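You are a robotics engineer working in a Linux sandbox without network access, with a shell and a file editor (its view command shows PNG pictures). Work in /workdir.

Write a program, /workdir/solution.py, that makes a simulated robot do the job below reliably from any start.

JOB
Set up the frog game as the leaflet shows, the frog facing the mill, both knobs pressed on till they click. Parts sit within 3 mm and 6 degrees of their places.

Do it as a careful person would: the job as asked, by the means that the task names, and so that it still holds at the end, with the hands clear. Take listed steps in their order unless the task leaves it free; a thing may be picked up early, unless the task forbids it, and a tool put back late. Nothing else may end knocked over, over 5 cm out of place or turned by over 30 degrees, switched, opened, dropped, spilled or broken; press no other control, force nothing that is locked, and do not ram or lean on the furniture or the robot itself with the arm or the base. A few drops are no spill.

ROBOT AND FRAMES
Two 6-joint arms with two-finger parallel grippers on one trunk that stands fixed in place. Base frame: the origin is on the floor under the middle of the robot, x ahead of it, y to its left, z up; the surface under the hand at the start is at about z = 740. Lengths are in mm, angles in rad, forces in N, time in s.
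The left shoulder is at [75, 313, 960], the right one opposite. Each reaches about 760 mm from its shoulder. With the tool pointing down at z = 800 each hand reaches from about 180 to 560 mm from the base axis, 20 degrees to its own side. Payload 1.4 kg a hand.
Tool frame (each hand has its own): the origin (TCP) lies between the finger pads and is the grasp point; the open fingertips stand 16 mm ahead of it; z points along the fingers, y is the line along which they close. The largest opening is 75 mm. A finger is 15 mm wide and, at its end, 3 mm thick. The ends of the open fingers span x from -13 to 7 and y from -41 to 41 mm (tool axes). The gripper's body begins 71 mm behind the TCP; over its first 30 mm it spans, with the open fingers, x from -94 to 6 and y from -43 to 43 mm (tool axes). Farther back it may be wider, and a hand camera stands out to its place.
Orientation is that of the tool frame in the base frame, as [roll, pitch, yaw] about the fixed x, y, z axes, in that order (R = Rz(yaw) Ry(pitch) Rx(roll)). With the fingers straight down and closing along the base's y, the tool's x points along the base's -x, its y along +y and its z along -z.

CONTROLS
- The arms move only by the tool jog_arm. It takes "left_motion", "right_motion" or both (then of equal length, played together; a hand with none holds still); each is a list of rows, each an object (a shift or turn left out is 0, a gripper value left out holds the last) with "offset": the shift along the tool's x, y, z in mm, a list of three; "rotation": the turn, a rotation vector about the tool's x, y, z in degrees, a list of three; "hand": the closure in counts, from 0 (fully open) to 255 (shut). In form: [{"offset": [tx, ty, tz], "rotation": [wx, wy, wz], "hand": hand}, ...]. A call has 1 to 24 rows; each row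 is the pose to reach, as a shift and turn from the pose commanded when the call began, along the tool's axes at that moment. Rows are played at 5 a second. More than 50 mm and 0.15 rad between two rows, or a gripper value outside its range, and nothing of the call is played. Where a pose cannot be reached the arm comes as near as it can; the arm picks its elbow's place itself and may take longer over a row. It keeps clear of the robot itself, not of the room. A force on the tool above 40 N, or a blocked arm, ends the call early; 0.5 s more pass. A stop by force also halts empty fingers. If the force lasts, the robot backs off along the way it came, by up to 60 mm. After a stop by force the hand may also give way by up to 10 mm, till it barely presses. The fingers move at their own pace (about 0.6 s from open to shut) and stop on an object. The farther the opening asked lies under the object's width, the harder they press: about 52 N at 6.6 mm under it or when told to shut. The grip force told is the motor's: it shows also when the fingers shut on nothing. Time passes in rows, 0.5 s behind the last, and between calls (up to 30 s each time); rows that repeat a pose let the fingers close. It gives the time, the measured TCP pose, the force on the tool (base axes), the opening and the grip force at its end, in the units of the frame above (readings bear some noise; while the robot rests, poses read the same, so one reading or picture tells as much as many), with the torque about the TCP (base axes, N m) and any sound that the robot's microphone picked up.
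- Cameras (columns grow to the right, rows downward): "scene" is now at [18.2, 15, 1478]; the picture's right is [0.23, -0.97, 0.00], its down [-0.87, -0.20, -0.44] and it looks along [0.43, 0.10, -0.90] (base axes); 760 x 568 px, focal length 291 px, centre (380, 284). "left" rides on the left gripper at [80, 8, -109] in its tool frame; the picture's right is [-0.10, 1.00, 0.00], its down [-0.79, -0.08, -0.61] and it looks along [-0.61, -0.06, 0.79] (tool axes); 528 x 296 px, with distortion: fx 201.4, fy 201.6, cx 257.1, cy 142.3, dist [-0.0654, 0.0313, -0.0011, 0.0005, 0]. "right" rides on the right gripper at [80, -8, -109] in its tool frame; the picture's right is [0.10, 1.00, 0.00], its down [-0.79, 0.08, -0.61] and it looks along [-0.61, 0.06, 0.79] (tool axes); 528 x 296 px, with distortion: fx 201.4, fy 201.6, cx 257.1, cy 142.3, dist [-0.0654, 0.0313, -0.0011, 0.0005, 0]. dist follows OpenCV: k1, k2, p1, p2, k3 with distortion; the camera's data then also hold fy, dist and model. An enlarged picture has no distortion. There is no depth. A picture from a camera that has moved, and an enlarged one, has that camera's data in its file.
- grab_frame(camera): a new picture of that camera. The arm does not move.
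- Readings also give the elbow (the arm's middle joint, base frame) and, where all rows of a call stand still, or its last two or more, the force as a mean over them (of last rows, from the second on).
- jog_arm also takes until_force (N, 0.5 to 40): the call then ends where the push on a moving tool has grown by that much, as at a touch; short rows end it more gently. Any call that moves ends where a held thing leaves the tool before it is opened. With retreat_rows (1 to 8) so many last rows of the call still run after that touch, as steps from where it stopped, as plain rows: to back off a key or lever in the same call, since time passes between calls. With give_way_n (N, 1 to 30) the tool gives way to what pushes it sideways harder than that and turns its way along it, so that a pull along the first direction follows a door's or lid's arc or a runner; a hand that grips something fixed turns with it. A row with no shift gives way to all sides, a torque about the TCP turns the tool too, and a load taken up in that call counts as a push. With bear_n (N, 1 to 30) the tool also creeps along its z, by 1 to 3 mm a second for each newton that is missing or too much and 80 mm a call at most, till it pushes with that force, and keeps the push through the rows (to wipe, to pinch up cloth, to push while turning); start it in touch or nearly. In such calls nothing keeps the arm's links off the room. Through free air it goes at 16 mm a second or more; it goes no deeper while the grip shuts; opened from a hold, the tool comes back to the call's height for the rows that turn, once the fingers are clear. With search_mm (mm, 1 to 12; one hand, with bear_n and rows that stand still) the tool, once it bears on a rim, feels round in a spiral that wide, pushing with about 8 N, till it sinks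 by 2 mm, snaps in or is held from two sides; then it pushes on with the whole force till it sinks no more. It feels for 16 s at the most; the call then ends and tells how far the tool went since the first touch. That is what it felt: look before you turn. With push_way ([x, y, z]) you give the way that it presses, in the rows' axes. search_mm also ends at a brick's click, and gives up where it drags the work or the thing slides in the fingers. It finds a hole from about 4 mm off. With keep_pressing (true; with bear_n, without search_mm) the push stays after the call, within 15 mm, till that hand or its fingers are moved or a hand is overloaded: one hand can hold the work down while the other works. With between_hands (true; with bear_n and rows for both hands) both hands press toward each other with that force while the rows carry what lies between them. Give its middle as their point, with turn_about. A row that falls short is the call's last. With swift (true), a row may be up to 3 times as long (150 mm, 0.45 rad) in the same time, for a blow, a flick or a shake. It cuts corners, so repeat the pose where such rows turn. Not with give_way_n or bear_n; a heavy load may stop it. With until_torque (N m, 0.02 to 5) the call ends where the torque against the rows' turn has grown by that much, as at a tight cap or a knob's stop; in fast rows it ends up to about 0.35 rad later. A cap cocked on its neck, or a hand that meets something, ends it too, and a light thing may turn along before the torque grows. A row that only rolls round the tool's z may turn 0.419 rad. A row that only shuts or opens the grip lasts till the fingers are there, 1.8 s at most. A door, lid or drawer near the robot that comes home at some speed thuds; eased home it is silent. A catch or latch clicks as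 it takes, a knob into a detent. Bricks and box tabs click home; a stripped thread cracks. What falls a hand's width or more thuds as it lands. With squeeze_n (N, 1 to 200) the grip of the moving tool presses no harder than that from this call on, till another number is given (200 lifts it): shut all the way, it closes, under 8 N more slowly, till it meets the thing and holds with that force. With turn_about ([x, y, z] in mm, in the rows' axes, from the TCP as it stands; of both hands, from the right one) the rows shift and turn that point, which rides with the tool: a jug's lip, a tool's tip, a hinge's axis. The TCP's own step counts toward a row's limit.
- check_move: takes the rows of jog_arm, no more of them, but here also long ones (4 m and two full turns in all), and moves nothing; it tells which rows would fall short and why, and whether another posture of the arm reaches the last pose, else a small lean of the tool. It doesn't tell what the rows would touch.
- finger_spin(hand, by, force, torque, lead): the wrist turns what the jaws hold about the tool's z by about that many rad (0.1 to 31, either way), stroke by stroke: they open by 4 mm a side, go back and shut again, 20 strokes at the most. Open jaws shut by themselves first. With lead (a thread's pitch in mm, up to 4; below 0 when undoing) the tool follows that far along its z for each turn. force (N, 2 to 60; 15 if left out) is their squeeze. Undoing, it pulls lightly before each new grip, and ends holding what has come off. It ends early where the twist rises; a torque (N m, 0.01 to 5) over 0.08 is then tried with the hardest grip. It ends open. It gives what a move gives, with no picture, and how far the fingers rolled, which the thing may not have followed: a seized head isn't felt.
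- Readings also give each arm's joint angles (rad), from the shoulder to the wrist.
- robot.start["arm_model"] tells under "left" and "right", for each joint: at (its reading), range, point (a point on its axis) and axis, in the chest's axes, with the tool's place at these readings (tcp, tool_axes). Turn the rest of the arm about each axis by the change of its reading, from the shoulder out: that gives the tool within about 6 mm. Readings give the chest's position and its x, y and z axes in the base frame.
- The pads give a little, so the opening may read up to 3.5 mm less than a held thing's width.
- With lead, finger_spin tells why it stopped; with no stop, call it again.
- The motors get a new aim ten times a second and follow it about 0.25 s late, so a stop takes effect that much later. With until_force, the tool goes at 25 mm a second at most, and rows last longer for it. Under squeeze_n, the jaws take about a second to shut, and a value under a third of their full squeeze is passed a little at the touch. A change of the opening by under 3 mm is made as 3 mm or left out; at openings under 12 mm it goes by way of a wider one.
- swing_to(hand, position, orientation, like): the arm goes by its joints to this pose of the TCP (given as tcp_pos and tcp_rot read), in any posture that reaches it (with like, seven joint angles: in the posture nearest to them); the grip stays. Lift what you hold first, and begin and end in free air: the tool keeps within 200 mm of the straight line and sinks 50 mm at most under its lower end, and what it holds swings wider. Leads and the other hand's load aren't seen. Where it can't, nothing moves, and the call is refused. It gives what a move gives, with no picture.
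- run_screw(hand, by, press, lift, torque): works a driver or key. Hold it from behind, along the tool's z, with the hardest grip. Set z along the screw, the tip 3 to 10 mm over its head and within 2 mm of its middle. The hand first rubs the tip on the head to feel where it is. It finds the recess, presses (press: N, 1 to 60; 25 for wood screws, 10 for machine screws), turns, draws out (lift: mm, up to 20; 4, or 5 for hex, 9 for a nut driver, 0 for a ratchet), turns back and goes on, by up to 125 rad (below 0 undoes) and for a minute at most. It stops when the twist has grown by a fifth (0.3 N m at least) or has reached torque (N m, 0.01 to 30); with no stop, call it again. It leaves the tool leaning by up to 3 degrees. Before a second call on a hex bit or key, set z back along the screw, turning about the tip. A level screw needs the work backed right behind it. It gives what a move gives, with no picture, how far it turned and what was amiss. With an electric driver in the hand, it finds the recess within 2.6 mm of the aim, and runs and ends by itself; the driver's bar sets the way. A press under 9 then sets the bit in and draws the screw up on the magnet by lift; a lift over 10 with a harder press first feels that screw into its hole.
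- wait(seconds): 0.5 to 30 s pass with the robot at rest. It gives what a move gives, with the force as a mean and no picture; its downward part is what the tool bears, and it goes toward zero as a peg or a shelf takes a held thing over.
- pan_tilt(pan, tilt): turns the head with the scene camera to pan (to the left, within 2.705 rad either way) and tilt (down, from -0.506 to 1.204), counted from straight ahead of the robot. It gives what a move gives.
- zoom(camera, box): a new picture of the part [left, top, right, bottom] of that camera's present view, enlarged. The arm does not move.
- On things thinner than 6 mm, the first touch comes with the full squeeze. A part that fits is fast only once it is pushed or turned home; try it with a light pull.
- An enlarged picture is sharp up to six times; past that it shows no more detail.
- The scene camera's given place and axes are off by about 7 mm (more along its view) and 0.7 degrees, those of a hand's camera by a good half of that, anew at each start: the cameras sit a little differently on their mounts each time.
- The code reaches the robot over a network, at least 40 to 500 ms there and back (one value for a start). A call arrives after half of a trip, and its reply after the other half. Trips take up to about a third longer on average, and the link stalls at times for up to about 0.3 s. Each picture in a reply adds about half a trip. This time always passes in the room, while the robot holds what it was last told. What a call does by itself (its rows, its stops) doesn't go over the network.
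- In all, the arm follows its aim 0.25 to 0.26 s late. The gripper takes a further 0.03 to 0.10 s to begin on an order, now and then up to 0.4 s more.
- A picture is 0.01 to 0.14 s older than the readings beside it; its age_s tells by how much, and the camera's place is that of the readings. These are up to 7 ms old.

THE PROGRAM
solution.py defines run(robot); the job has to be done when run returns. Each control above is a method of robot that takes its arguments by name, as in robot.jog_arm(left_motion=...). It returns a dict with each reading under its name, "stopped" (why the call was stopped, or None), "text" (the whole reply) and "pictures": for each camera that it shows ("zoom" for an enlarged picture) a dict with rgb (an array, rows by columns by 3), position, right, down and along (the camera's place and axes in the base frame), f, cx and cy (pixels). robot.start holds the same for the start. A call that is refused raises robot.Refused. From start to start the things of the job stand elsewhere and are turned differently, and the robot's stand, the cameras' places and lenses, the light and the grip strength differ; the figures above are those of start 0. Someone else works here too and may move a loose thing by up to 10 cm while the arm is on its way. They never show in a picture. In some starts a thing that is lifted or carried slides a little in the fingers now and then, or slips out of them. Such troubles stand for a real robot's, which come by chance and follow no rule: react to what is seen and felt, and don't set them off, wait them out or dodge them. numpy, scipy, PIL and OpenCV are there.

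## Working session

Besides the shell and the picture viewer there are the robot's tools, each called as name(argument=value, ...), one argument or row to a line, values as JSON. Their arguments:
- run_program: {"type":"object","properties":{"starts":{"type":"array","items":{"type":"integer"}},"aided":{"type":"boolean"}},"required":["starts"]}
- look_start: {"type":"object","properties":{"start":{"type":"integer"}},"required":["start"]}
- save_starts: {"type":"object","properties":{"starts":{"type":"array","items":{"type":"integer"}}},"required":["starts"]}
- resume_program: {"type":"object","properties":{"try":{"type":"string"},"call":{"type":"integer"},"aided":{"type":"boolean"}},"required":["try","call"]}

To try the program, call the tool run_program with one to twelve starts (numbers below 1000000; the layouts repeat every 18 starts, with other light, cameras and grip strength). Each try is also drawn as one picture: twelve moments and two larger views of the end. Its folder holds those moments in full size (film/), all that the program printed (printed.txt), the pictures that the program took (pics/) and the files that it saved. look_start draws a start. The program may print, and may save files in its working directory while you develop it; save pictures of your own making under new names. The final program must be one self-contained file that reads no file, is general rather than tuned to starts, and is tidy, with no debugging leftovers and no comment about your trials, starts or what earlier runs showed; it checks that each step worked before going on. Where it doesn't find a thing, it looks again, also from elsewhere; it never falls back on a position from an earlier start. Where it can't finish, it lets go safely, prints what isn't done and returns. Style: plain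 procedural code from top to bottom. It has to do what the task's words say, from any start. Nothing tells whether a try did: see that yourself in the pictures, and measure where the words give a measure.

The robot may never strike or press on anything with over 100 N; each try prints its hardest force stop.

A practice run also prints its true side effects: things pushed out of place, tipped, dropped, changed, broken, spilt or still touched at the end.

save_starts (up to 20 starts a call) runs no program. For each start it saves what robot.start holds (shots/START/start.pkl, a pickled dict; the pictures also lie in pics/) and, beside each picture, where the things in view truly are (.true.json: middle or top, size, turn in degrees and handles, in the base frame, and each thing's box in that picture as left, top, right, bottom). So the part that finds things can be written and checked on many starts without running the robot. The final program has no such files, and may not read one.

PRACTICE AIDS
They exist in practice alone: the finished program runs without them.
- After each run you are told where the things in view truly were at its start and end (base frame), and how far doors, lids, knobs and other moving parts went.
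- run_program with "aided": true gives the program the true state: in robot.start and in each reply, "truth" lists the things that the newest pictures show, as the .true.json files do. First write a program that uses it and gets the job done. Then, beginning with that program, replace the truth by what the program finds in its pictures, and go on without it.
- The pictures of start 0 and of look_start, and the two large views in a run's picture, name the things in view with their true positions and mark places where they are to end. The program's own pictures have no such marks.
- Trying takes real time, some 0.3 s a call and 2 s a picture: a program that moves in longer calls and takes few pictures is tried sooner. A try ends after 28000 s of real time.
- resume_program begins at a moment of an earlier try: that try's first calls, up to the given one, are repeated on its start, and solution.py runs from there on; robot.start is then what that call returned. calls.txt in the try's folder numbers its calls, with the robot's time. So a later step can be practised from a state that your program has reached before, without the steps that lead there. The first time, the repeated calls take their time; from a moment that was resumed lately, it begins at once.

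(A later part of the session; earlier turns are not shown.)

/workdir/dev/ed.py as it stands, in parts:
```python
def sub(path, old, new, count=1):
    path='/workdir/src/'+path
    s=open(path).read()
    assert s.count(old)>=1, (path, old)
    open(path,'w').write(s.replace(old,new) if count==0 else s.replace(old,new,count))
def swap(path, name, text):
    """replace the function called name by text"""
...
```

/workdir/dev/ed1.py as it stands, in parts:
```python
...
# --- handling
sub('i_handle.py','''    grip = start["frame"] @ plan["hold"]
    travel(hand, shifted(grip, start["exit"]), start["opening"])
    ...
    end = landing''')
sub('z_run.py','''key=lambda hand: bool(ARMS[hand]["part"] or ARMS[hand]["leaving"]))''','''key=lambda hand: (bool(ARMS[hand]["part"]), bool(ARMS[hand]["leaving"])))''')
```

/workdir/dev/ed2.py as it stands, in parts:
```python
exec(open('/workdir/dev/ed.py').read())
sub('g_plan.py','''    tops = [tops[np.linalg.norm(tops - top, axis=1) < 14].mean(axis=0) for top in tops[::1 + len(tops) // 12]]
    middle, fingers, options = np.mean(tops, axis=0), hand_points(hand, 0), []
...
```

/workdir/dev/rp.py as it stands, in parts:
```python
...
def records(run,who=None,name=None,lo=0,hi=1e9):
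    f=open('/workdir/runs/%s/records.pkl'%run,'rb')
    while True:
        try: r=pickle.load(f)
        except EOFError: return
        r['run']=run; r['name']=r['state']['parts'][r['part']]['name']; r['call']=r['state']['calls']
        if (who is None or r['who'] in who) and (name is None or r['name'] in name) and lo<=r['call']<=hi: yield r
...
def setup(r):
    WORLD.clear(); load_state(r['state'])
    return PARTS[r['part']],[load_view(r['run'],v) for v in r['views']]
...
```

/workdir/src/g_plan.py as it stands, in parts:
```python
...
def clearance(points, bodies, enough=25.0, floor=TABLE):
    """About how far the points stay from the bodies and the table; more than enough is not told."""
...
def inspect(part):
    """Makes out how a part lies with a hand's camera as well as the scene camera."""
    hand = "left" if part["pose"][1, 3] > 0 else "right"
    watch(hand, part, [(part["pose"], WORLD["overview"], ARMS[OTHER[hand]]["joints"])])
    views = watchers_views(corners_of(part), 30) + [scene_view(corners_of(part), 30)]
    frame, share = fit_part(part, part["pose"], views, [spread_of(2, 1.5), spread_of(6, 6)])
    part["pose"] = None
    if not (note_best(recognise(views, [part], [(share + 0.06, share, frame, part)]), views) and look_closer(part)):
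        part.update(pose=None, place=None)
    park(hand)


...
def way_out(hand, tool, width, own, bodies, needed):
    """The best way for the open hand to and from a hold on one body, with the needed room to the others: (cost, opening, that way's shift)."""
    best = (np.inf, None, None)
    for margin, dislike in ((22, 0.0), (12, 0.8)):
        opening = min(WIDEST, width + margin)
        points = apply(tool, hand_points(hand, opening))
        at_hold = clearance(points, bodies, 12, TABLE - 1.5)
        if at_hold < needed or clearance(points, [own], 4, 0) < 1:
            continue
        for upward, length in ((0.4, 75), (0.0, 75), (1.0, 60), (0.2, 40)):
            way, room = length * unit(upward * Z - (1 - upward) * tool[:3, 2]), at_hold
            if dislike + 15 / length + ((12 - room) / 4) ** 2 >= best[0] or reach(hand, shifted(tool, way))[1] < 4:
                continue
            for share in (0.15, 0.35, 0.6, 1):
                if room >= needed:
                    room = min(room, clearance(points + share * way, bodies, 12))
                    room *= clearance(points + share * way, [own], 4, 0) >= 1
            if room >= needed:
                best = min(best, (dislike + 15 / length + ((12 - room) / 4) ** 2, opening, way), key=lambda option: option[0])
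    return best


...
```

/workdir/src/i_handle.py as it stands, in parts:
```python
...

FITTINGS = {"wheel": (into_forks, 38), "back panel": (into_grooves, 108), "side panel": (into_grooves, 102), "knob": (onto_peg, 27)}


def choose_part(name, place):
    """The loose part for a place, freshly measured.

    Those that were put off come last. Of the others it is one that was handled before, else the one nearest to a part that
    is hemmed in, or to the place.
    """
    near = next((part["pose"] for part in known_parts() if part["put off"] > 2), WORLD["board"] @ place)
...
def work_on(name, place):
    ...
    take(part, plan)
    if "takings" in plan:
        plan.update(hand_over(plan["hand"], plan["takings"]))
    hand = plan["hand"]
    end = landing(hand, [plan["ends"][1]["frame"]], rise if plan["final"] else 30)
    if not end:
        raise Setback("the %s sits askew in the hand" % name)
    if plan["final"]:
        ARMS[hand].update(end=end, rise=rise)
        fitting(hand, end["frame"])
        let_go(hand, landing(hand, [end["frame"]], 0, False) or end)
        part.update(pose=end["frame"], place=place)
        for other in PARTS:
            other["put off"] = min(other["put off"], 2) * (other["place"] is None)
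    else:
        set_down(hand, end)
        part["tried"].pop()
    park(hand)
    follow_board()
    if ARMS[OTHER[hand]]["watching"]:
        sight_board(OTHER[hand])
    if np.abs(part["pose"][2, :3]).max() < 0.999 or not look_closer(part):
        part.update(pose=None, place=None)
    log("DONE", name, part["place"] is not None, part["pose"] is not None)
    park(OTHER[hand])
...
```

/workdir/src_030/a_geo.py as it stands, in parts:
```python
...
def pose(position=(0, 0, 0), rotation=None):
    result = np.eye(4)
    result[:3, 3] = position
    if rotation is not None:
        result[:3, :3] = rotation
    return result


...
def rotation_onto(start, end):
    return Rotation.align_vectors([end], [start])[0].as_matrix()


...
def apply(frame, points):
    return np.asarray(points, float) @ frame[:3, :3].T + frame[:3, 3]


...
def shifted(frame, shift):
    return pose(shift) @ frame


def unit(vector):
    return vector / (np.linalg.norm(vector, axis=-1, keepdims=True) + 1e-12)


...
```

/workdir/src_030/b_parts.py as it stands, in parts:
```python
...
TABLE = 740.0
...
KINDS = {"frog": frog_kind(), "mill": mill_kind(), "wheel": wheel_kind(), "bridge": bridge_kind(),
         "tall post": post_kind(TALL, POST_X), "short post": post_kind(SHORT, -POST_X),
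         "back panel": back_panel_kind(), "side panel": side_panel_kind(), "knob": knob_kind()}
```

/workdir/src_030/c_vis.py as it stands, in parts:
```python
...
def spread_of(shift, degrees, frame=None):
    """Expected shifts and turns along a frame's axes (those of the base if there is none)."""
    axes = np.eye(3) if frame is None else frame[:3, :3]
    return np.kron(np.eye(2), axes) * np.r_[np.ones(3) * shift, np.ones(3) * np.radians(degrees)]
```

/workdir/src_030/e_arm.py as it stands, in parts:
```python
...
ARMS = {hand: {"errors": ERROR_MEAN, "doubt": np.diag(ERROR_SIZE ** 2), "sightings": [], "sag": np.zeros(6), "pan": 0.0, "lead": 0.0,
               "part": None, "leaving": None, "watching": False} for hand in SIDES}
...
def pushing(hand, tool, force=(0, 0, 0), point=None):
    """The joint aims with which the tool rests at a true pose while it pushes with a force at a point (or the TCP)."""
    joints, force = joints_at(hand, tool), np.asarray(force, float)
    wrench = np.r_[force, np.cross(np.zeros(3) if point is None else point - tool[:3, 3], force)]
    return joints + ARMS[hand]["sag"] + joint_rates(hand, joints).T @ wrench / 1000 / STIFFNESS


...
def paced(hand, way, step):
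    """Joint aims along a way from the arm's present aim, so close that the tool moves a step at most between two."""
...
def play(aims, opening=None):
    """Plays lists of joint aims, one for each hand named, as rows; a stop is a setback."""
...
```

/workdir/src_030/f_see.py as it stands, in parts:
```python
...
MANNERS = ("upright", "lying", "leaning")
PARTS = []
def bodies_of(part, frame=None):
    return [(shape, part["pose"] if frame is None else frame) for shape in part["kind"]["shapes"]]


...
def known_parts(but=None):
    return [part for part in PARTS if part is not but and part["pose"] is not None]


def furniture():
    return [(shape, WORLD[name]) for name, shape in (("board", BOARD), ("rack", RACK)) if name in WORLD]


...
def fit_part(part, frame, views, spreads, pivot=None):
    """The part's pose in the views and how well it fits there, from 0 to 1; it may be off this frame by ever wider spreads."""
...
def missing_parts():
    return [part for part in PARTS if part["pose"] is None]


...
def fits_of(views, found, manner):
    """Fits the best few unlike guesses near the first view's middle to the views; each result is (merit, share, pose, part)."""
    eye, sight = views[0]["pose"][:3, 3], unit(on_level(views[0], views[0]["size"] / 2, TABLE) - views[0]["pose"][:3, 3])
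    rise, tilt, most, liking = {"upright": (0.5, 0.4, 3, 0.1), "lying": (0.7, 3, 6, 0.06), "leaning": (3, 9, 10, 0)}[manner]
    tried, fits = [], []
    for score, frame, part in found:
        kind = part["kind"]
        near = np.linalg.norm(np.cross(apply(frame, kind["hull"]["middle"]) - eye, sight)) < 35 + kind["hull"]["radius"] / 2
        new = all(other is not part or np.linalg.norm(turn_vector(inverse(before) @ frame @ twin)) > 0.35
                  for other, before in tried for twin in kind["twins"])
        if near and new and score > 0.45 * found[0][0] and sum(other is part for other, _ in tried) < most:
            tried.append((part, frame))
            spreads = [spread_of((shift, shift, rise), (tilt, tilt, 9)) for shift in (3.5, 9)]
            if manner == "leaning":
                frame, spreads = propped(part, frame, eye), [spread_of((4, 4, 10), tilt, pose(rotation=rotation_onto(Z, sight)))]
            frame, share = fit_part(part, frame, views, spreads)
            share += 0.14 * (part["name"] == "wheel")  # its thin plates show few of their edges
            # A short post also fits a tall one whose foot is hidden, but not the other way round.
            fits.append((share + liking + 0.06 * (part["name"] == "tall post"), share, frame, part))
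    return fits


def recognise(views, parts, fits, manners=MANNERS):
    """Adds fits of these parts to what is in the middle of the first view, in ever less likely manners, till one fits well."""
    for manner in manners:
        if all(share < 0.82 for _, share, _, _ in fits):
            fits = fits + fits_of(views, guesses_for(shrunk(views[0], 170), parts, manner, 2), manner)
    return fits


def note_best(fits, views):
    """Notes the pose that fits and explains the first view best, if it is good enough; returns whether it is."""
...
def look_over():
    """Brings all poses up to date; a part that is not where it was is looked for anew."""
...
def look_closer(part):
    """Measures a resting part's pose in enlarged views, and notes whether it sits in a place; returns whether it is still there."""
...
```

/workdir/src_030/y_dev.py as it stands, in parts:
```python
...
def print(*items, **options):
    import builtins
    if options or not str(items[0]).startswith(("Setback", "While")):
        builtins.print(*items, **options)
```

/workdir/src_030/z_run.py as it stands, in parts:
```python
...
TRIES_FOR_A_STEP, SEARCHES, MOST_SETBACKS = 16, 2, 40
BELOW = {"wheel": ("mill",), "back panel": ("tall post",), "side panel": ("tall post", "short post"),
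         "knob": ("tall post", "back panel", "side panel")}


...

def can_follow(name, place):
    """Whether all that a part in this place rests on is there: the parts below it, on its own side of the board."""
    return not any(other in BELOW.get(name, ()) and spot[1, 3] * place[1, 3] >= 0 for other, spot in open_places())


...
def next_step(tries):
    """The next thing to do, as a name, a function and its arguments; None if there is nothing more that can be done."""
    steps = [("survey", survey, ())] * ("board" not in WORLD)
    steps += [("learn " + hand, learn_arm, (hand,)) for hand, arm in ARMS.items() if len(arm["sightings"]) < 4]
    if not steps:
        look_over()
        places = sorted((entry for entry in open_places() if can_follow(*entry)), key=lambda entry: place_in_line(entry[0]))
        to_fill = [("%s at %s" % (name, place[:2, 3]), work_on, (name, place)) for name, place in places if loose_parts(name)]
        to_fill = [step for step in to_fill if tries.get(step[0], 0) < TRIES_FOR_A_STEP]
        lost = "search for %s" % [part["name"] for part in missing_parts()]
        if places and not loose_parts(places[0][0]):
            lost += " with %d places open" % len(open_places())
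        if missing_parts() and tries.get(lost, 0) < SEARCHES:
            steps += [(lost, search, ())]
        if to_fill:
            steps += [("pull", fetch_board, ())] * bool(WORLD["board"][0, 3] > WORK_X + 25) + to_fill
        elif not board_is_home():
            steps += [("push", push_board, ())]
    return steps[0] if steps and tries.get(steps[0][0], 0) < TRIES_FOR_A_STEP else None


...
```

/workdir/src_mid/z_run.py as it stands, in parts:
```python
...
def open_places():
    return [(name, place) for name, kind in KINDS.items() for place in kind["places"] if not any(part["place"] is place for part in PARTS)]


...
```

View /workdir/dev/m.png

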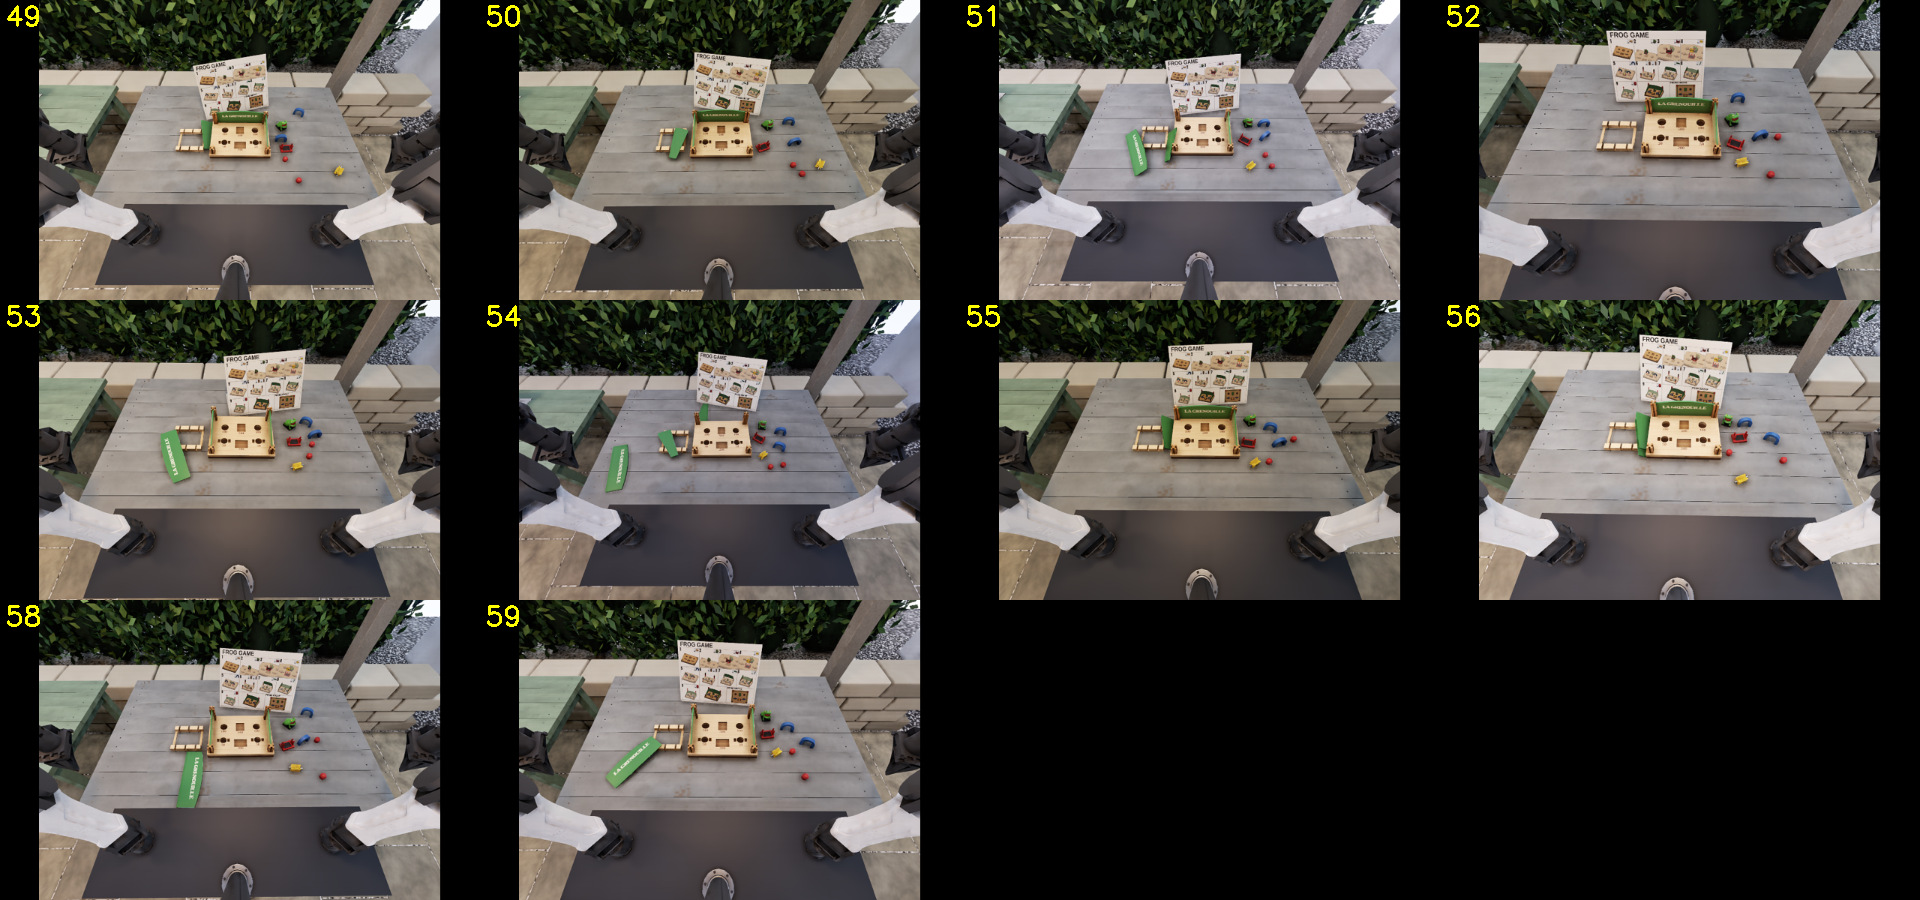

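```bash
cd /workdir; awk '$1>=385 && $1<=430' runs/029_start50/log.txt | grep -v "settled\|follow\|sight\|CHECK\|newness\|TEXT" | cut -c1-200 | head -36
```

```text
385 fit measure_hold side panel 0.93 0 ((l 0.90 103) (s 0.95 135)) [-2.  -1.3  1.8 -0.2  0.2 -0.4] 
385 hold [ 0.3 -1.3 -2.6  0.4  0.2  0.1]
386 CHAOS drop side panel 2 [546.  210.6 839.5]
389 SETBACK CHAOS: the held thing left the tool 
395 confirm scene 1 side panel 0.20 [499.7 210.1 745. ] up [ 0.  0. 10.] rivals ((side  [ 0.  0. 10.] 0.20 -0.00) (side  [ 0.  0. 10.] 0.21 -0.02)) 
396 confirm scene 1 side panel 0.22 [499.9 210.  745. ] up [ 0.  0. 10.] rivals ((side  [ 0.  0. 10.] 0.21 -0.03) (side  [ 0.  0. 10.] 0.22 -0.07)) 
397 confirm scene 1 side panel 0.85 [508.8 207.3 738.3] up [ 0.1 -9.9  1.2] rivals ((side  [ 0.4  9.9 -1.3] 0.72 -0.13) (side  [-0.1 10.   1. ] 0.58 -0.33)) 
397 STEP side panel at [   0. -142.] 2
397 watch left 111 2.48 [ 47.1 155.   65.6] [ 4.6 -6.6 -6. ]
401 fit inspect side panel 0.75 0 ((s 0.82 118) (l 0.43 25)) [-0.4 -0.2  0.5  0.4 -0.3 -0.1] 
401 confirm left 2 side panel 0.00 [508.4 207.1 738.8] up [ 0.2 -9.9  1.3] rivals ((side  [ 2.4 -9.1 -3.5] 0.29 -0.15) (side  [-2.2  7.7  5.9] 0.24 -0.19)) 
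402 SETBACK the side panel is no longer where it was seen 
405 confirm scene 1 side panel 0.20 [499.7 210.1 745. ] up [ 0.  0. 10.] rivals ((side  [ 0.  0. 10.] 0.20 -0.01) (side  [ 0.  0. 10.] 0.22 -0.01)) 
406 confirm scene 1 side panel 0.21 [499.9 210.  745. ] up [ 0.  0. 10.] rivals ((side  [ 0.  0. 10.] 0.22 -0.01) (side  [ 0.  0. 10.] 0.22 -0.06)) 
407 confirm scene 1 side panel 0.83 [508.7 206.8 739.3] up [  0.2 -10.    1. ] rivals ((side  [ 0.7  9.9 -1.1] 0.75 -0.07) (side  [-0.   9.9  1. ] 0.55 -0.34)) 
407 STEP side panel at [   0. -142.] 3
407 watch left 111 2.42 [ 47.2 155.1  64.7] [ 4.6 -6.6 -6. ]
410 fit inspect side panel 0.75 0 ((l 0.58 43) (s 0.82 118)) [ 0.5  0.6 -1.4  1.9  2.5  1.4] 
410 confirm left 2 side panel 0.00 [509.3 207.4 737.9] up [-0.3 -9.9  1.2] rivals ((side  [ 2.4 -8.9 -3.8] 0.30 -0.20) (side  [-2.1  7.7  6. ] 0.25 -0.24)) 
411 SETBACK the side panel is no longer where it was seen 
414 confirm scene 1 side panel 0.26 [499.7 210.1 745. ] up [ 0.  0. 10.] rivals ((side  [ 0.  0. 10.] 0.20 -0.06) (side  [ 0.  0. 10.] 0.21 -0.08)) 
415 confirm scene 1 side panel 0.25 [489.9 212.8 745. ] up [ 0.  0. 10.] rivals ((side  [ 0.  0. 10.] 0.21 -0.02) (side  [ 0.  0. 10.] 0.21 -0.09)) 
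416 confirm scene 1 side panel 0.82 [509.2 207.3 738.2] up [ 0.1 -9.9  1.2] rivals ((side  [ 0.8  9.9 -1. ] 0.72 -0.10) (side  [-0.3  9.9  1. ] 0.54 -0.34)) 
416 STEP side panel at [   0. -142.] 4
416 watch left 111 2.48 [ 47.  155.   65.7] [ 4.6 -6.6 -6. ]
419 fit inspect side panel 0.77 0 ((l 0.55 32) (s 0.83 123)) [-0.3  0.1  0.1  0.4  2.7  1.4] 
419 confirm left 2 side panel 0.00 [508.9 207.4 738.3] up [-0.4 -9.9  1.2] rivals ((side  [ 2.4 -9.  -3.6] 0.28 -0.22) (side  [-1.9  8.5  4.8] 0.22 -0.28)) 
420 SETBACK the side panel is no longer where it was seen 
423 confirm scene 1 side panel 0.26 [489.7 213.  745. ] up [ 0.  0. 10.] rivals ((side  [ 0.  0. 10.] 0.20 -0.03) (side  [ 0.  0. 10.] 0.20 -0.04)) 
424 confirm scene 1 side panel 0.26 [489.8 212.8 745. ] up [ 0.  0. 10.] rivals ((side  [ 0.  0. 10.] 0.20 -0.03) (side  [ 0.  0. 10.] 0.22 -0.09)) 
425 confirm scene 1 side panel 0.84 [507.4 207.3 739.1] up [-0.3 -9.9  1. ] rivals ((side  [ 0.2 -9.9  1. ] 0.82 -0.01) (side  [ 0.5  9.9 -1.3] 0.74 -0.09)) 
425 STEP side panel at [   0. -142.] 5
425 watch left 111 2.35 [ 48.  138.7  85. ] [ 3.7 -5.3 -7.6]
428 fit inspect side panel 0.69 0 ((s 0.83 95) (l 0.33 36)) [-0.2  0.1 -0.3  0.8  0.4  0.5] 
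428 confirm left 2 side panel 0.00 [507.2 207.4 738.7] up [-0.4 -9.9  1.1] rivals ((side  [  0.2 -10.    0.9] 0.68 -0.03) (side  [ 3.   5.2 -8. ] 0.33 -0.09)) 
429 SETBACK the side panel is no longer where it was seen 
```

```bash
cd /workdir; sed -n '1,92p' src/f_see.py | grep -v '^$' | cut -c1-170 | sed -n '1,75p'; head -c 1500 dev/f4.py
```

```text
# ---------------------------------------------------------------- seeing
AREA = box((180, 830), (-670, 670), (TABLE, TABLE + 60))
SHARPEST_ZOOM = 6.0
MANNERS = ("upright", "lying", "leaning")
PARTS = []
def bodies_of(part, frame=None):
    return [(shape, part["pose"] if frame is None else frame) for shape in part["kind"]["shapes"]]
def corners_of(part):
    return apply(part["pose"], part["kind"]["hull"]["corners"])
def known_parts(but=None):
    return [part for part in PARTS if part is not but and part["pose"] is not None]
def furniture():
    return [(shape, WORLD[name]) for name, shape in (("board", BOARD), ("rack", RACK)) if name in WORLD]
def arm_bodies(hand, joints, opening):
    tool = tool_at(hand, joints)
    return fingers_at(tool, opening) + [(HAND_BODY, tool), (HAND_CAMERAS[hand], tool)] + links_at(hand, joints + ARMS[hand]["errors"][:6])
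def is_landmark(part):
    return part["place"] is not None and part["name"] in ("mill", "tall post", "short post")
def landmarks():
    """The board and those parts on it whose edges help to tell where a camera is."""
    return [(BOARD, WORLD["board"])] + [body for part in PARTS if is_landmark(part) for body in bodies_of(part)]
def in_the_way(view, but=None):
    """All known bodies that may hide a part from this view; without a part, those that may hide the landmarks."""
    bodies = [body for part in known_parts(but) if but is not None or not is_landmark(part) for body in bodies_of(part)]
    bodies += furniture()[1 if but is None else 0:] + [ROBOT_PLATE]
    bodies += [body for hand, arm in ARMS.items() for body in arm_bodies(hand, arm["joints"], arm["opening"])]
    return [body for body in bodies if body[0] is not HAND_CAMERAS.get(view["camera"])]
def enlarged(camera, whole, points, margin):
    """An enlarged view of the points and a margin (mm) around them, or of all that the camera sees; whole is its plain view."""
    size = whole["size"]
    middle, half = size / 2, size / 2
    if points is not None:
        pixels, depths = project(whole, points)
        middle = (pixels.max(axis=0) + pixels.min(axis=0)) / 2
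        needed = np.ptp(pixels, axis=0) / 2 + margin * whole["f"] / max(depths.mean(), 50)
        half = size * np.clip((needed / size).max(), 0.5 / SHARPEST_ZOOM, 0.5)
        middle = np.clip(middle, half, size - half)
    reply = WORLD["robot"].zoom(camera=camera, box=[int(round(edge)) for edge in np.r_[middle - half, middle + half]])
    return dict(view_of(reply["pictures"]["zoom"], WORLD["gains"][camera]), camera=camera)
def scene_view(points, margin=20):
    view = enlarged("scene", WORLD["overview"], AREA if points is None else points, margin)
    view["pose"] = WORLD["scene error"] @ view["pose"]
    return view
def camera_at(hand, joints, errors, torques):
    """The tool's pose as its camera would have it, if that sat on its mount as told."""
    return erring_tool(hand, joints, errors, torques) @ motion(errors[16:], LENS)
def hand_camera(hand):
    arm = ARMS[hand]
    return camera_at(hand, arm["joints"], arm["errors"], gravity_torques(hand, arm["joints"])) @ arm["mount"]["pose"]
def hand_view(hand, points=None, margin=18):
    arm = ARMS[hand]
    view = enlarged(hand, dict(arm["mount"], pose=hand_camera(hand)), points, margin)
    note_joints(hand, view["pose"] @ inverse(arm["mount"]["pose"]))
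    view["pose"] = hand_camera(hand)
    return view
def watchers_views(points, margin=18):
    return [hand_view(hand, points, margin) for hand, arm in ARMS.items() if arm["watching"]]
def grey_gains(view):
    """The gains that make the table look grey in this view."""
    spots = box(np.linspace(200, 720, 27), np.linspace(-640, 640, 65), [TABLE])
# recognise on recorded zooms: f4.py run:call:name ...
exec(open('/workdir/dev/rp.py').read())
ims=[]
for a in sys.argv[1:]:
    run,call,name=a.split(':'); run='020_start'+run if '_' not in run else run; name=name.replace('_',' ')
    rs=[r for r in records(run,None,None,int(call)-1,int(call)+40) if name in r['name'] and r['who'] in ('confirm','fits_of')]
    if not rs: print(a,'none'); continue
    r=rs[0]; part,views=setup(r); part['pose']=None
    lost=list({p['name']:p for p in missing_parts() if p['kind']['colour']==part['kind']['colour']}.values())
    out=[]
    def log(*x): out.append(x)
    t=time.time(); fits=recognise(views,lost,[]); ok=note_best(fits,views)
    if out:
        x=out[-1]; print(a,r['call'],'%.0fs'%(time.time()-t),ok,x[3],'%.2f'%x[4],x[5].round(),'up',(x[7]).round(),[(q[0],q[1].round().tolist(),round(float(q[2]),2),round(float(q[3]),2)) for q in x[9]])
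        merits=max(fits,key=lambda f:-np.linalg.norm(f[2][:3,3]-x[5]))
        im=draw(views[0],bodies_of(merits[3],merits[2]),in_the_way(views[0],merits[3]),1)
    else: print(a,'no fits'); im=draw(views[0],[],[],1)
    cv2.putText(im,a,(5,30),0,1,(0,0,255),2); ims.append(im)
sheet(ims,4,w=400)
```

```bash
cd /workdir; cat > dev/f6.py <<'E'
# recognise fallen parts on recorded scene zooms, against the later close look: f6.py RUNNO part nparts
exec(open('/workdir/dev/rp.py').read())
import re
runs=sorted(glob.glob('/workdir/runs/%s_*'%sys.argv[1]))[int(sys.argv[2])::int(sys.argv[3])]
for run in [r.split('/')[-1] for r in runs]:
    L=open('/workdir/runs/%s/log.txt'%run).read().split('\n'); rs=list(records(run)); cases=[]; drop=None
    for l in L:
        m=re.match(r'(\d+) CHAOS drop ([a-z ]+) \d',l)
        if m: drop=m.group(2)
        m=drop and re.match(r'(\d+) confirm scene 1 %s (\d\.\d+)'%drop,l)
        if m and float(m.group(2))>0.55: cases.append((int(m.group(1)),drop)); drop=None
    for call,name in cases:
        r=next(r for r in rs if r['call']==call and r['who']=='fits_of')
        ref=next((q for q in rs if call<q['call']<call+45 and q['name']==name and q['who']=='come_to' and q['best'][1]>0.6),None)
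        part,views=setup(r); part['pose']=None
        lost=list({p['name']:p for p in missing_parts() if p['kind']['colour']==part['kind']['colour']}.values())
        out=[]
        def log(*x): out.append(x)
        t=time.time(); fits=recognise(views,lost,[],MANNERS); before=[p for p in PARTS if p['pose'] is None]; ok=note_best(fits,views)
        p=next((p for p in before if p['pose'] is not None),None)
        if p is None: print(run[9:],call,name,'NONE',flush=True); continue
        mid=apply(p['pose'],p['kind']['hull']['middle'])
        sunk=clearance(apply(p['pose'],p['kind']['points']),[b for o in known_parts(p) for b in bodies_of(o)]+furniture(),0)
        print(run[9:],call,name,p['name']==name,'%.2f'%out[-1][4],mid.round(),'sunk %.0f'%sunk,'err',ref and round(float(np.linalg.norm(mid-apply(ref['best'][0],KINDS[name]['hull']['middle'])))),flush=True)
E
(python dev/f6.py 029 0 2 > /tmp/a0.txt 2>&1 & python dev/f6.py 029 1 2 > /tmp/a1.txt 2>&1; wait); sort /tmp/a0.txt /tmp/a1.txt | tee /tmp/before.txt | cut -c1-100
```

```text
48 292 back panel True 0.95 [522. 305. 792.] sunk 0 err 2
48 504 side panel True 0.94 [489. 205. 789.] sunk -1 err 7
48 601 side panel True 0.92 [403.  85. 827.] sunk 0 err 3
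49 324 back panel True 0.80 [525. 183. 793.] sunk -0 err 6
49 414 side panel True 0.94 [536. 180. 743.] sunk -11 err 102
49 446 side panel True 0.96 [525. 275. 784.] sunk -11 err 7
50 304 back panel True 0.85 [512. 187. 776.] sunk -1 err 3
50 397 side panel True 0.82 [519. 244. 743.] sunk -9 err None
50 574 side panel True 0.96 [451. 157. 781.] sunk -3 err 12
51 344 back panel True 0.96 [490. 275. 791.] sunk -1 err None
51 401 side panel True 0.94 [549. 211. 784.] sunk 0 err 1
51 837 side panel True 0.72 [443. 150. 832.] sunk -6 err None
52 335 back panel True 0.83 [500. 186. 787.] sunk -4 err 15
52 524 side panel True 0.92 [553. 135. 743.] sunk -11 err 14
52 576 side panel True 0.93 [521. 269. 784.] sunk 0 err 2
53 291 back panel True 0.81 [450. 330. 743.] sunk -17 err None
53 337 side panel True 0.84 [615. 294. 749.] sunk -22 err 28
53 409 side panel True 0.93 [519. 216. 784.] sunk 0 err 1
54 325 back panel True 0.96 [521. 309. 793.] sunk -0 err 3
54 596 side panel True 0.93 [629.  76. 743.] sunk -1 err 220
54 633 side panel True 0.87 [507. 305. 743.] sunk -7 err 259
55 290 back panel True 0.97 [468. 350. 761.] sunk -0 err 6
55 464 side panel True 0.93 [529. 164. 774.] sunk -4 err 83
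56 294 back panel True 0.82 [524. 168. 796.] sunk -2 err 11
56 469 side panel True 0.91 [524. 178. 763.] sunk -2 err 87
56 597 side panel True 0.72 [529. 174. 767.] sunk -3 err 16
57 361 back panel True 0.92 [502. 169. 799.] sunk -1 err 8
57 464 side panel True 0.83 [469. 218. 781.] sunk -3 err 2
57 614 side panel True 0.73 [419. 178. 760.] sunk -3 err 20
58 287 back panel True 0.89 [421. 205. 785.] sunk 0 err 9
58 555 side panel True 0.93 [514. 210. 821.] sunk -3 err 49
58 664 side panel False 0.73 [348. 215. 750.] sunk -40 err 80
59 286 back panel True 0.76 [482. 298. 792.] sunk 0 err 9
59 398 side panel True 0.92 [549. 261. 784.] sunk -1 err 2
59 489 side panel True 0.91 [577. 224. 784.] sunk -11 err 7
```

```bash
cd /workdir; cat > /tmp/e.py <<'E'
exec(open('/workdir/dev/ed.py').read())
swap('f_see.py','propped','''def sunk(part, frame):
    """How deep a part in this pose would stick in other things or in the table."""
    bodies = [body for other in known_parts(part) for body in bodies_of(other)] + furniture()
    return -clearance(apply(frame, part["kind"]["points"]), bodies, 0)


def propped(part, frame, eye):
    """A pose shifted along the line of sight to where the part, coming from the eye, would end if it sank into nothing."""
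    ray = unit(apply(frame, part["kind"]["hull"]["middle"]) - eye)
    lowest = (TABLE - apply(frame, part["kind"]["points"])[:, 2].min()) / min(ray[2], -0.1)
    frames = (shifted(frame, shift * ray) for shift in np.arange(lowest, lowest - 130, -3))
    return next((nearer for nearer in frames if sunk(part, nearer) < 2.5), frame)
''')
sub('f_see.py','''            if manner == "leaning":
                frame, spreads = propped(part, frame, eye), [spread_of((4, 4, 10), tilt, pose(rotation=rotation_onto(Z, sight)))]
            frame, share = fit_part(part, frame, views, spreads)
''','''            if manner == "leaning" or (manner == "lying" and sunk(part, frame) > 6):
                frame, spreads = propped(part, frame, eye), [spread_of((4, 4, 10), 9, pose(rotation=rotation_onto(Z, sight)))]
            frame, share = fit_part(part, frame, views, spreads)
            share -= np.clip((sunk(part, frame) - 5) / 50, 0, 0.15) * (manner != "upright")
''')
sub('f_see.py','''"leaning": (3, 9, 10, 0)}''','''"leaning": (0, 0, 10, 0)}''')
sub('g_plan.py','''    frame, share = fit_part(part, part["pose"], views, [spread_of(2, 1.5), spread_of(6, 6)])
    part["pose"] = None
    if not (note_best(recognise(views, [part], [(share + 0.06, share, frame, part)]), views) and look_closer(part)):
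''','''    ray, fits = unit((part["pose"] - views[-1]["pose"])[:3, 3]), []
    for shift in (0, -18, 18, -36):
        if all(share < 0.82 for _, share, _, _ in fits):
            frame, share = fit_part(part, shifted(part["pose"], shift * ray), views, [spread_of(2, 1.5), spread_of(6, 6)])
            fits.append((share + 0.06, share, frame, part))
    part["pose"] = None
    if not (note_best(recognise(views, [part], fits), views) and look_closer(part)):
''')
E
python /tmp/e.py; (python dev/f6.py 029 0 2 > /tmp/a0.txt 2>&1 & python dev/f6.py 029 1 2 > /tmp/a1.txt 2>&1; wait); sort /tmp/a0.txt /tmp/a1.txt > /tmp/after.txt; diff /tmp/before.txt /tmp/after.txt | grep '^[<>]' | sort -k2,3 -s | cut -c1-100
```

```text
>                         ~~~~~~~~~^^^^^^^^^^^^^^^^^^^^^^^
>                         ~~~~~~~~~^^^^^^^^^^^^^^^^^^^^^^^
>                       ~~~~^^^^^^^^^^^^^
>                       ~~~~^^^^^^^^^^^^^
>                   ~~~~~~~^^^^^^^^^^^^^^^^^^^^^^^^^^^^^^^^^^^^^^^^^^^^^^^^^^^^^^^^^^^^^^^^^^^^^
>                   ~~~~~~~^^^^^^^^^^^^^^^^^^^^^^^^^^^^^^^^^^^^^^^^^^^^^^^^^^^^^^^^^^^^^^^^^^^^^
>     fits = fits + fits_of(views, guesses_for(shrunk(views[0], 170), parts, manner, 2), manner)
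>     fits = fits + fits_of(views, guesses_for(shrunk(views[0], 170), parts, manner, 2), manner)
>     share -= np.clip((sunk(part, frame) - 5) / 50, 0, 0.15) * (manner != "upright")
>     share -= np.clip((sunk(part, frame) - 5) / 50, 0, 0.15) * (manner != "upright")
>     t=time.time(); fits=recognise(views,lost,[],MANNERS); before=[p for p in PARTS if p['pose'] is
>     t=time.time(); fits=recognise(views,lost,[],MANNERS); before=[p for p in PARTS if p['pose'] is
>   File "/workdir/dev/f6.py", line 19, in <module>
>   File "/workdir/dev/f6.py", line 19, in <module>
>   File "/workdir/src/f_see.py", line 306, in fits_of
>   File "/workdir/src/f_see.py", line 306, in fits_of
>   File "/workdir/src/f_see.py", line 317, in recognise
>   File "/workdir/src/f_see.py", line 317, in recognise
< 48 504 side panel True 0.94 [489. 205. 789.] sunk -1 err 7
< 48 601 side panel True 0.92 [403.  85. 827.] sunk 0 err 3
< 49 414 side panel True 0.94 [536. 180. 743.] sunk -11 err 102
< 49 446 side panel True 0.96 [525. 275. 784.] sunk -11 err 7
< 50 304 back panel True 0.85 [512. 187. 776.] sunk -1 err 3
< 50 397 side panel True 0.82 [519. 244. 743.] sunk -9 err None
< 50 574 side panel True 0.96 [451. 157. 781.] sunk -3 err 12
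< 51 344 back panel True 0.96 [490. 275. 791.] sunk -1 err None
< 51 401 side panel True 0.94 [549. 211. 784.] sunk 0 err 1
< 51 837 side panel True 0.72 [443. 150. 832.] sunk -6 err None
< 52 335 back panel True 0.83 [500. 186. 787.] sunk -4 err 15
< 52 524 side panel True 0.92 [553. 135. 743.] sunk -11 err 14
< 52 576 side panel True 0.93 [521. 269. 784.] sunk 0 err 2
< 53 291 back panel True 0.81 [450. 330. 743.] sunk -17 err None
< 53 337 side panel True 0.84 [615. 294. 749.] sunk -22 err 28
< 53 409 side panel True 0.93 [519. 216. 784.] sunk 0 err 1
< 54 325 back panel True 0.96 [521. 309. 793.] sunk -0 err 3
< 54 596 side panel True 0.93 [629.  76. 743.] sunk -1 err 220
< 54 633 side panel True 0.87 [507. 305. 743.] sunk -7 err 259
< 55 290 back panel True 0.97 [468. 350. 761.] sunk -0 err 6
< 55 464 side panel True 0.93 [529. 164. 774.] sunk -4 err 83
< 56 294 back panel True 0.82 [524. 168. 796.] sunk -2 err 11
< 56 469 side panel True 0.91 [524. 178. 763.] sunk -2 err 87
< 56 597 side panel True 0.72 [529. 174. 767.] sunk -3 err 16
< 57 361 back panel True 0.92 [502. 169. 799.] sunk -1 err 8
< 57 464 side panel True 0.83 [469. 218. 781.] sunk -3 err 2
< 57 614 side panel True 0.73 [419. 178. 760.] sunk -3 err 20
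< 58 287 back panel True 0.89 [421. 205. 785.] sunk 0 err 9
< 58 555 side panel True 0.93 [514. 210. 821.] sunk -3 err 49
< 58 664 side panel False 0.73 [348. 215. 750.] sunk -40 err 80
< 59 286 back panel True 0.76 [482. 298. 792.] sunk 0 err 9
< 59 398 side panel True 0.92 [549. 261. 784.] sunk -1 err 2
< 59 489 side panel True 0.91 [577. 224. 784.] sunk -11 err 7
> Traceback (most recent call last):
> Traceback (most recent call last):
> TypeError: 'int' object is not callable
> TypeError: 'numpy.float64' object is not callable
```

```bash
cd /workdir; sed -i 's/        sunk=clearance/        deep=clearance/; s/%sunk,/%deep,/' dev/f6.py; (python dev/f6.py 029 0 2 > /tmp/a0.txt 2>&1 & python dev/f6.py 029 1 2 > /tmp/a1.txt 2>&1; wait); sort /tmp/a0.txt /tmp/a1.txt > /tmp/after.txt; diff /tmp/before.txt /tmp/after.txt | grep '^[<>]' | sort -k2,3 -s | cut -c1-100 | head -40
```

```text
< 49 414 side panel True 0.94 [536. 180. 743.] sunk -11 err 102
> 49 414 side panel True 0.82 [536. 180. 743.] sunk -11 err 102
< 49 446 side panel True 0.96 [525. 275. 784.] sunk -11 err 7
> 49 446 side panel True 0.79 [530. 275. 784.] sunk -4 err 4
< 50 397 side panel True 0.82 [519. 244. 743.] sunk -9 err None
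> 50 397 side panel True 0.79 [499. 233. 775.] sunk 0 err None
< 51 344 back panel True 0.96 [490. 275. 791.] sunk -1 err None
> 51 344 back panel True 0.96 [488. 273. 794.] sunk 0 err None
< 51 837 side panel True 0.72 [443. 150. 832.] sunk -6 err None
> 51 837 side panel True 0.71 [443. 150. 832.] sunk -6 err None
< 52 524 side panel True 0.92 [553. 135. 743.] sunk -11 err 14
> 52 524 side panel True 0.92 [536. 131. 768.] sunk -1 err 17
< 53 291 back panel True 0.81 [450. 330. 743.] sunk -17 err None
> 53 291 back panel True 0.82 [438. 321. 765.] sunk -1 err None
< 53 337 side panel True 0.84 [615. 294. 749.] sunk -22 err 28
> 53 337 side panel True 0.83 [596. 301. 776.] sunk -1 err 8
< 54 633 side panel True 0.87 [507. 305. 743.] sunk -7 err 259
> 54 633 side panel True 0.83 [507. 305. 743.] sunk -7 err 259
< 58 287 back panel True 0.89 [421. 205. 785.] sunk 0 err 9
> 58 287 back panel True 0.89 [423. 206. 781.] sunk 0 err 5
< 58 664 side panel False 0.73 [348. 215. 750.] sunk -40 err 80
> 58 664 side panel False 0.58 [348. 215. 750.] sunk -40 err 80
```

```bash
cd /workdir; grep -h -B0 " grasp " runs/029_start*/log.txt | awk '$4>30 && $4!=39 && $4!=60{printf "%s/%s  ", $3,$4}'; echo; for s in 52 53 56; do grep -B12 "fingers did not get" runs/029_start$s/log.txt | grep "PLAN\|come_to\|grasp\|settled" | cut -c1-150 | head -7; done
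```

```text
50.60/49.65  0.00/43.90  0.00/43.90  0.00/43.90  44.80/43.90  43.30/43.90  0.00/55.40  49.10/49.65  45.20/43.90  48.80/49.65  55.30/55.40  43.70/43.90  
532 PLAN side panel left 12.66 True 43.90 [-79.7   9.1  20.8] [ 7.7 -6.3  0.9] (55.90) True
535 fit come_to side panel 0.95 0 ((l 0.95 144)) [ 0.3  1.2 -0.   0.1  0.   0.2] 
536   settled 0 1.52
537 fit come_to side panel 0.53 0 ((l 0.53 65)) [ 0.3 -2.6 -0.  -0.  -0.  -0. ] 
539   settled 1 1.12
540 grasp 0.00 43.90
345 PLAN side panel left 8.21 True 43.90 [-79.6  -9.3  20.8] [7.5 6.5 0.9] (65.90) True
348 fit come_to side panel 0.91 0 ((l 0.91 149)) [-2.2  0.3 -0.6 -0.5  0.2  0.3] 
350   settled 1 1.78
351 fit come_to side panel 0.59 0 ((l 0.59 87)) [ 1.6 -1.1  1.  -0.2  0.  -0.3] 
352   settled 0 0.97
353 grasp 0.00 43.90
366 PLAN side panel left 12.11 True 43.90 [-76.5 -12.8  21.1] [4.3 9.  0.5] (55.90) True
563 PLAN side panel left 3.66 False 6.00 [15.4  0.  60.8] [ 2.4  0.  -9.7] (18.00 28.00) False
566 fit come_to side panel 0.82 0 ((l 0.82 92)) [ 2.1  2.4  1.7 -0.6 -0.4  0.3] 
567   settled 0 1.07
568 fit come_to side panel 0.89 0 ((l 0.89 52)) [-3.  -9.4  1.8  0.2  0.4  0.7] 
569   settled 0 1.41
570 grasp 11.20 6.00
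673 PLAN side panel left 11.66 True 6.00 [16.   0.  52.5] [ 6.2  0.  -7.9] (18.00 28.00) False
```

```bash
cd /workdir; cat > /tmp/e.py <<'E'
exec(open('/workdir/dev/ed.py').read())
sub('g_plan.py','''            for share in (0.15, 0.35, 0.6, 1):
                if room >= needed:
                    room = min(room, clearance(points + share * way, bodies, 12))
                    room *= clearance(points + share * way, [own], 4, 0) >= 1
''','''            rises = (12, 30, 60) if points[:, 2].min() + way[2] < TABLE + 100 else ()
            for shift in [share * way for share in (0.15, 0.35, 0.6, 1)] + [way + rise * Z for rise in rises]:
                if room >= needed:
                    room = min(room, clearance(points + shift, bodies, 12))
                    room *= clearance(points + shift, [own], 4, 0) >= 1
''')
sub('i_handle.py','''    arm = ARMS[hand]
    # The shutting fingers centre''','''    arm = ARMS[hand]
    if "panel" in part["name"] and plan["width"] > 10:
        # A flat panel's edges are only caught with the fingertips down on what it lies on.
        play({hand: paced(hand, [pushing(hand, shifted(grip, -2 * Z), -Z)], 3)})
    # The shutting fingers centre''')
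sub('i_handle.py','''        ARMS[hand].update(end=end, rise=rise)
        fitting(hand, end["frame"])
''','''        ARMS[hand].update(end=end, rise=rise)
        posts = [post for post in PARTS if "post" in post["name"] and post["place"] is not None and underlies(post["name"], post["place"], name, place)]
        try:
            fitting(hand, end["frame"])
        except Setback:
            for post in posts:
                post["unsure"] = True
            raise
''')
sub('z_run.py','''BELOW = {"wheel": ("mill",), "back panel": ("tall post",), "side panel": ("tall post", "short post"),
         "knob": ("tall post", "back panel", "side panel")}
''','')
sub('i_handle.py','''FITTINGS = {"wheel": (into_forks, 38), "back panel": (into_grooves, 108), "side panel": (into_grooves, 102), "knob": (onto_peg, 27)}
''','''FITTINGS = {"wheel": (into_forks, 38), "back panel": (into_grooves, 108), "side panel": (into_grooves, 102), "knob": (onto_peg, 27)}
BELOW = {"wheel": ("mill",), "back panel": ("tall post",), "side panel": ("tall post", "short post"),
         "knob": ("tall post", "back panel", "side panel")}


def underlies(lower, spot, name, place):
    """Whether a part at one spot has to be there before another goes into its place: it is below it, on its side of the board."""
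    return lower in BELOW.get(name, ()) and spot[1, 3] * place[1, 3] >= 0
''')
swap('z_run.py','can_follow','''def can_follow(name, place):
    return not any(underlies(*entry, name, place) for entry in open_places())
''')
sub('z_run.py','''    if not steps:
        look_over()
''','''    doubted = [part for part in known_parts() if part["unsure"] and part["place"] is not None]
    steps += [("check", check_post, (part,)) for part in doubted]
    if not steps:
        look_over()
''')
E
python /tmp/e.py; grep -n "unsure" src/*.py | cut -c1-170; python dev/q3.py
```

```text
src/f_see.py:336:        part.update(pose=frame, unsure=len(views) < 2 and (frame[2, 2] < 0.999 or share < 0.74 or views[0]["camera"] != "scene"))
src/f_see.py:411:                part.update(pose=WORLD["board"] @ place, unsure=True)
src/f_see.py:413:                part.update(pose=None if part["unsure"] else part["pose"], unsure=part["place"] is None)
src/f_see.py:435:    part.update(pose=frame, place=None, chosen=False, unsure=True, tried=[])
src/f_see.py:482:    part.update(pose=frame if place is None else WORLD["board"] @ place, place=place, unsure=False)
src/h_board.py:19:    PARTS[:] = [{"name": name, "kind": kind, "pose": None, "place": None, "unsure": False, "chosen": False, "put off": 0,
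src/i_handle.py:79:        part["unsure"] = True
src/i_handle.py:131:        part["unsure"] = True
src/i_handle.py:432:    if part["unsure"]:
src/i_handle.py:467:                post["unsure"] = True
src/z_run.py:75:    doubted = [part for part in known_parts() if part["unsure"] and part["place"] is not None]
  route [array([ 613.,  304., 1091.]), array([ 471., -138.,  884.])] 3.6sTraceback (most recent call last):
  File "/workdir/dev/q3.py", line 21, in <module>
    plan=plan_move(part,WORLD['board']@place,FITTINGS[name][1]); s=plan['ends'][0]; print(run,plan['hand'],plan['cost'])
                                                                   ~~~~^^^^^^^^
TypeError: 'NoneType' object is not subscriptable
```

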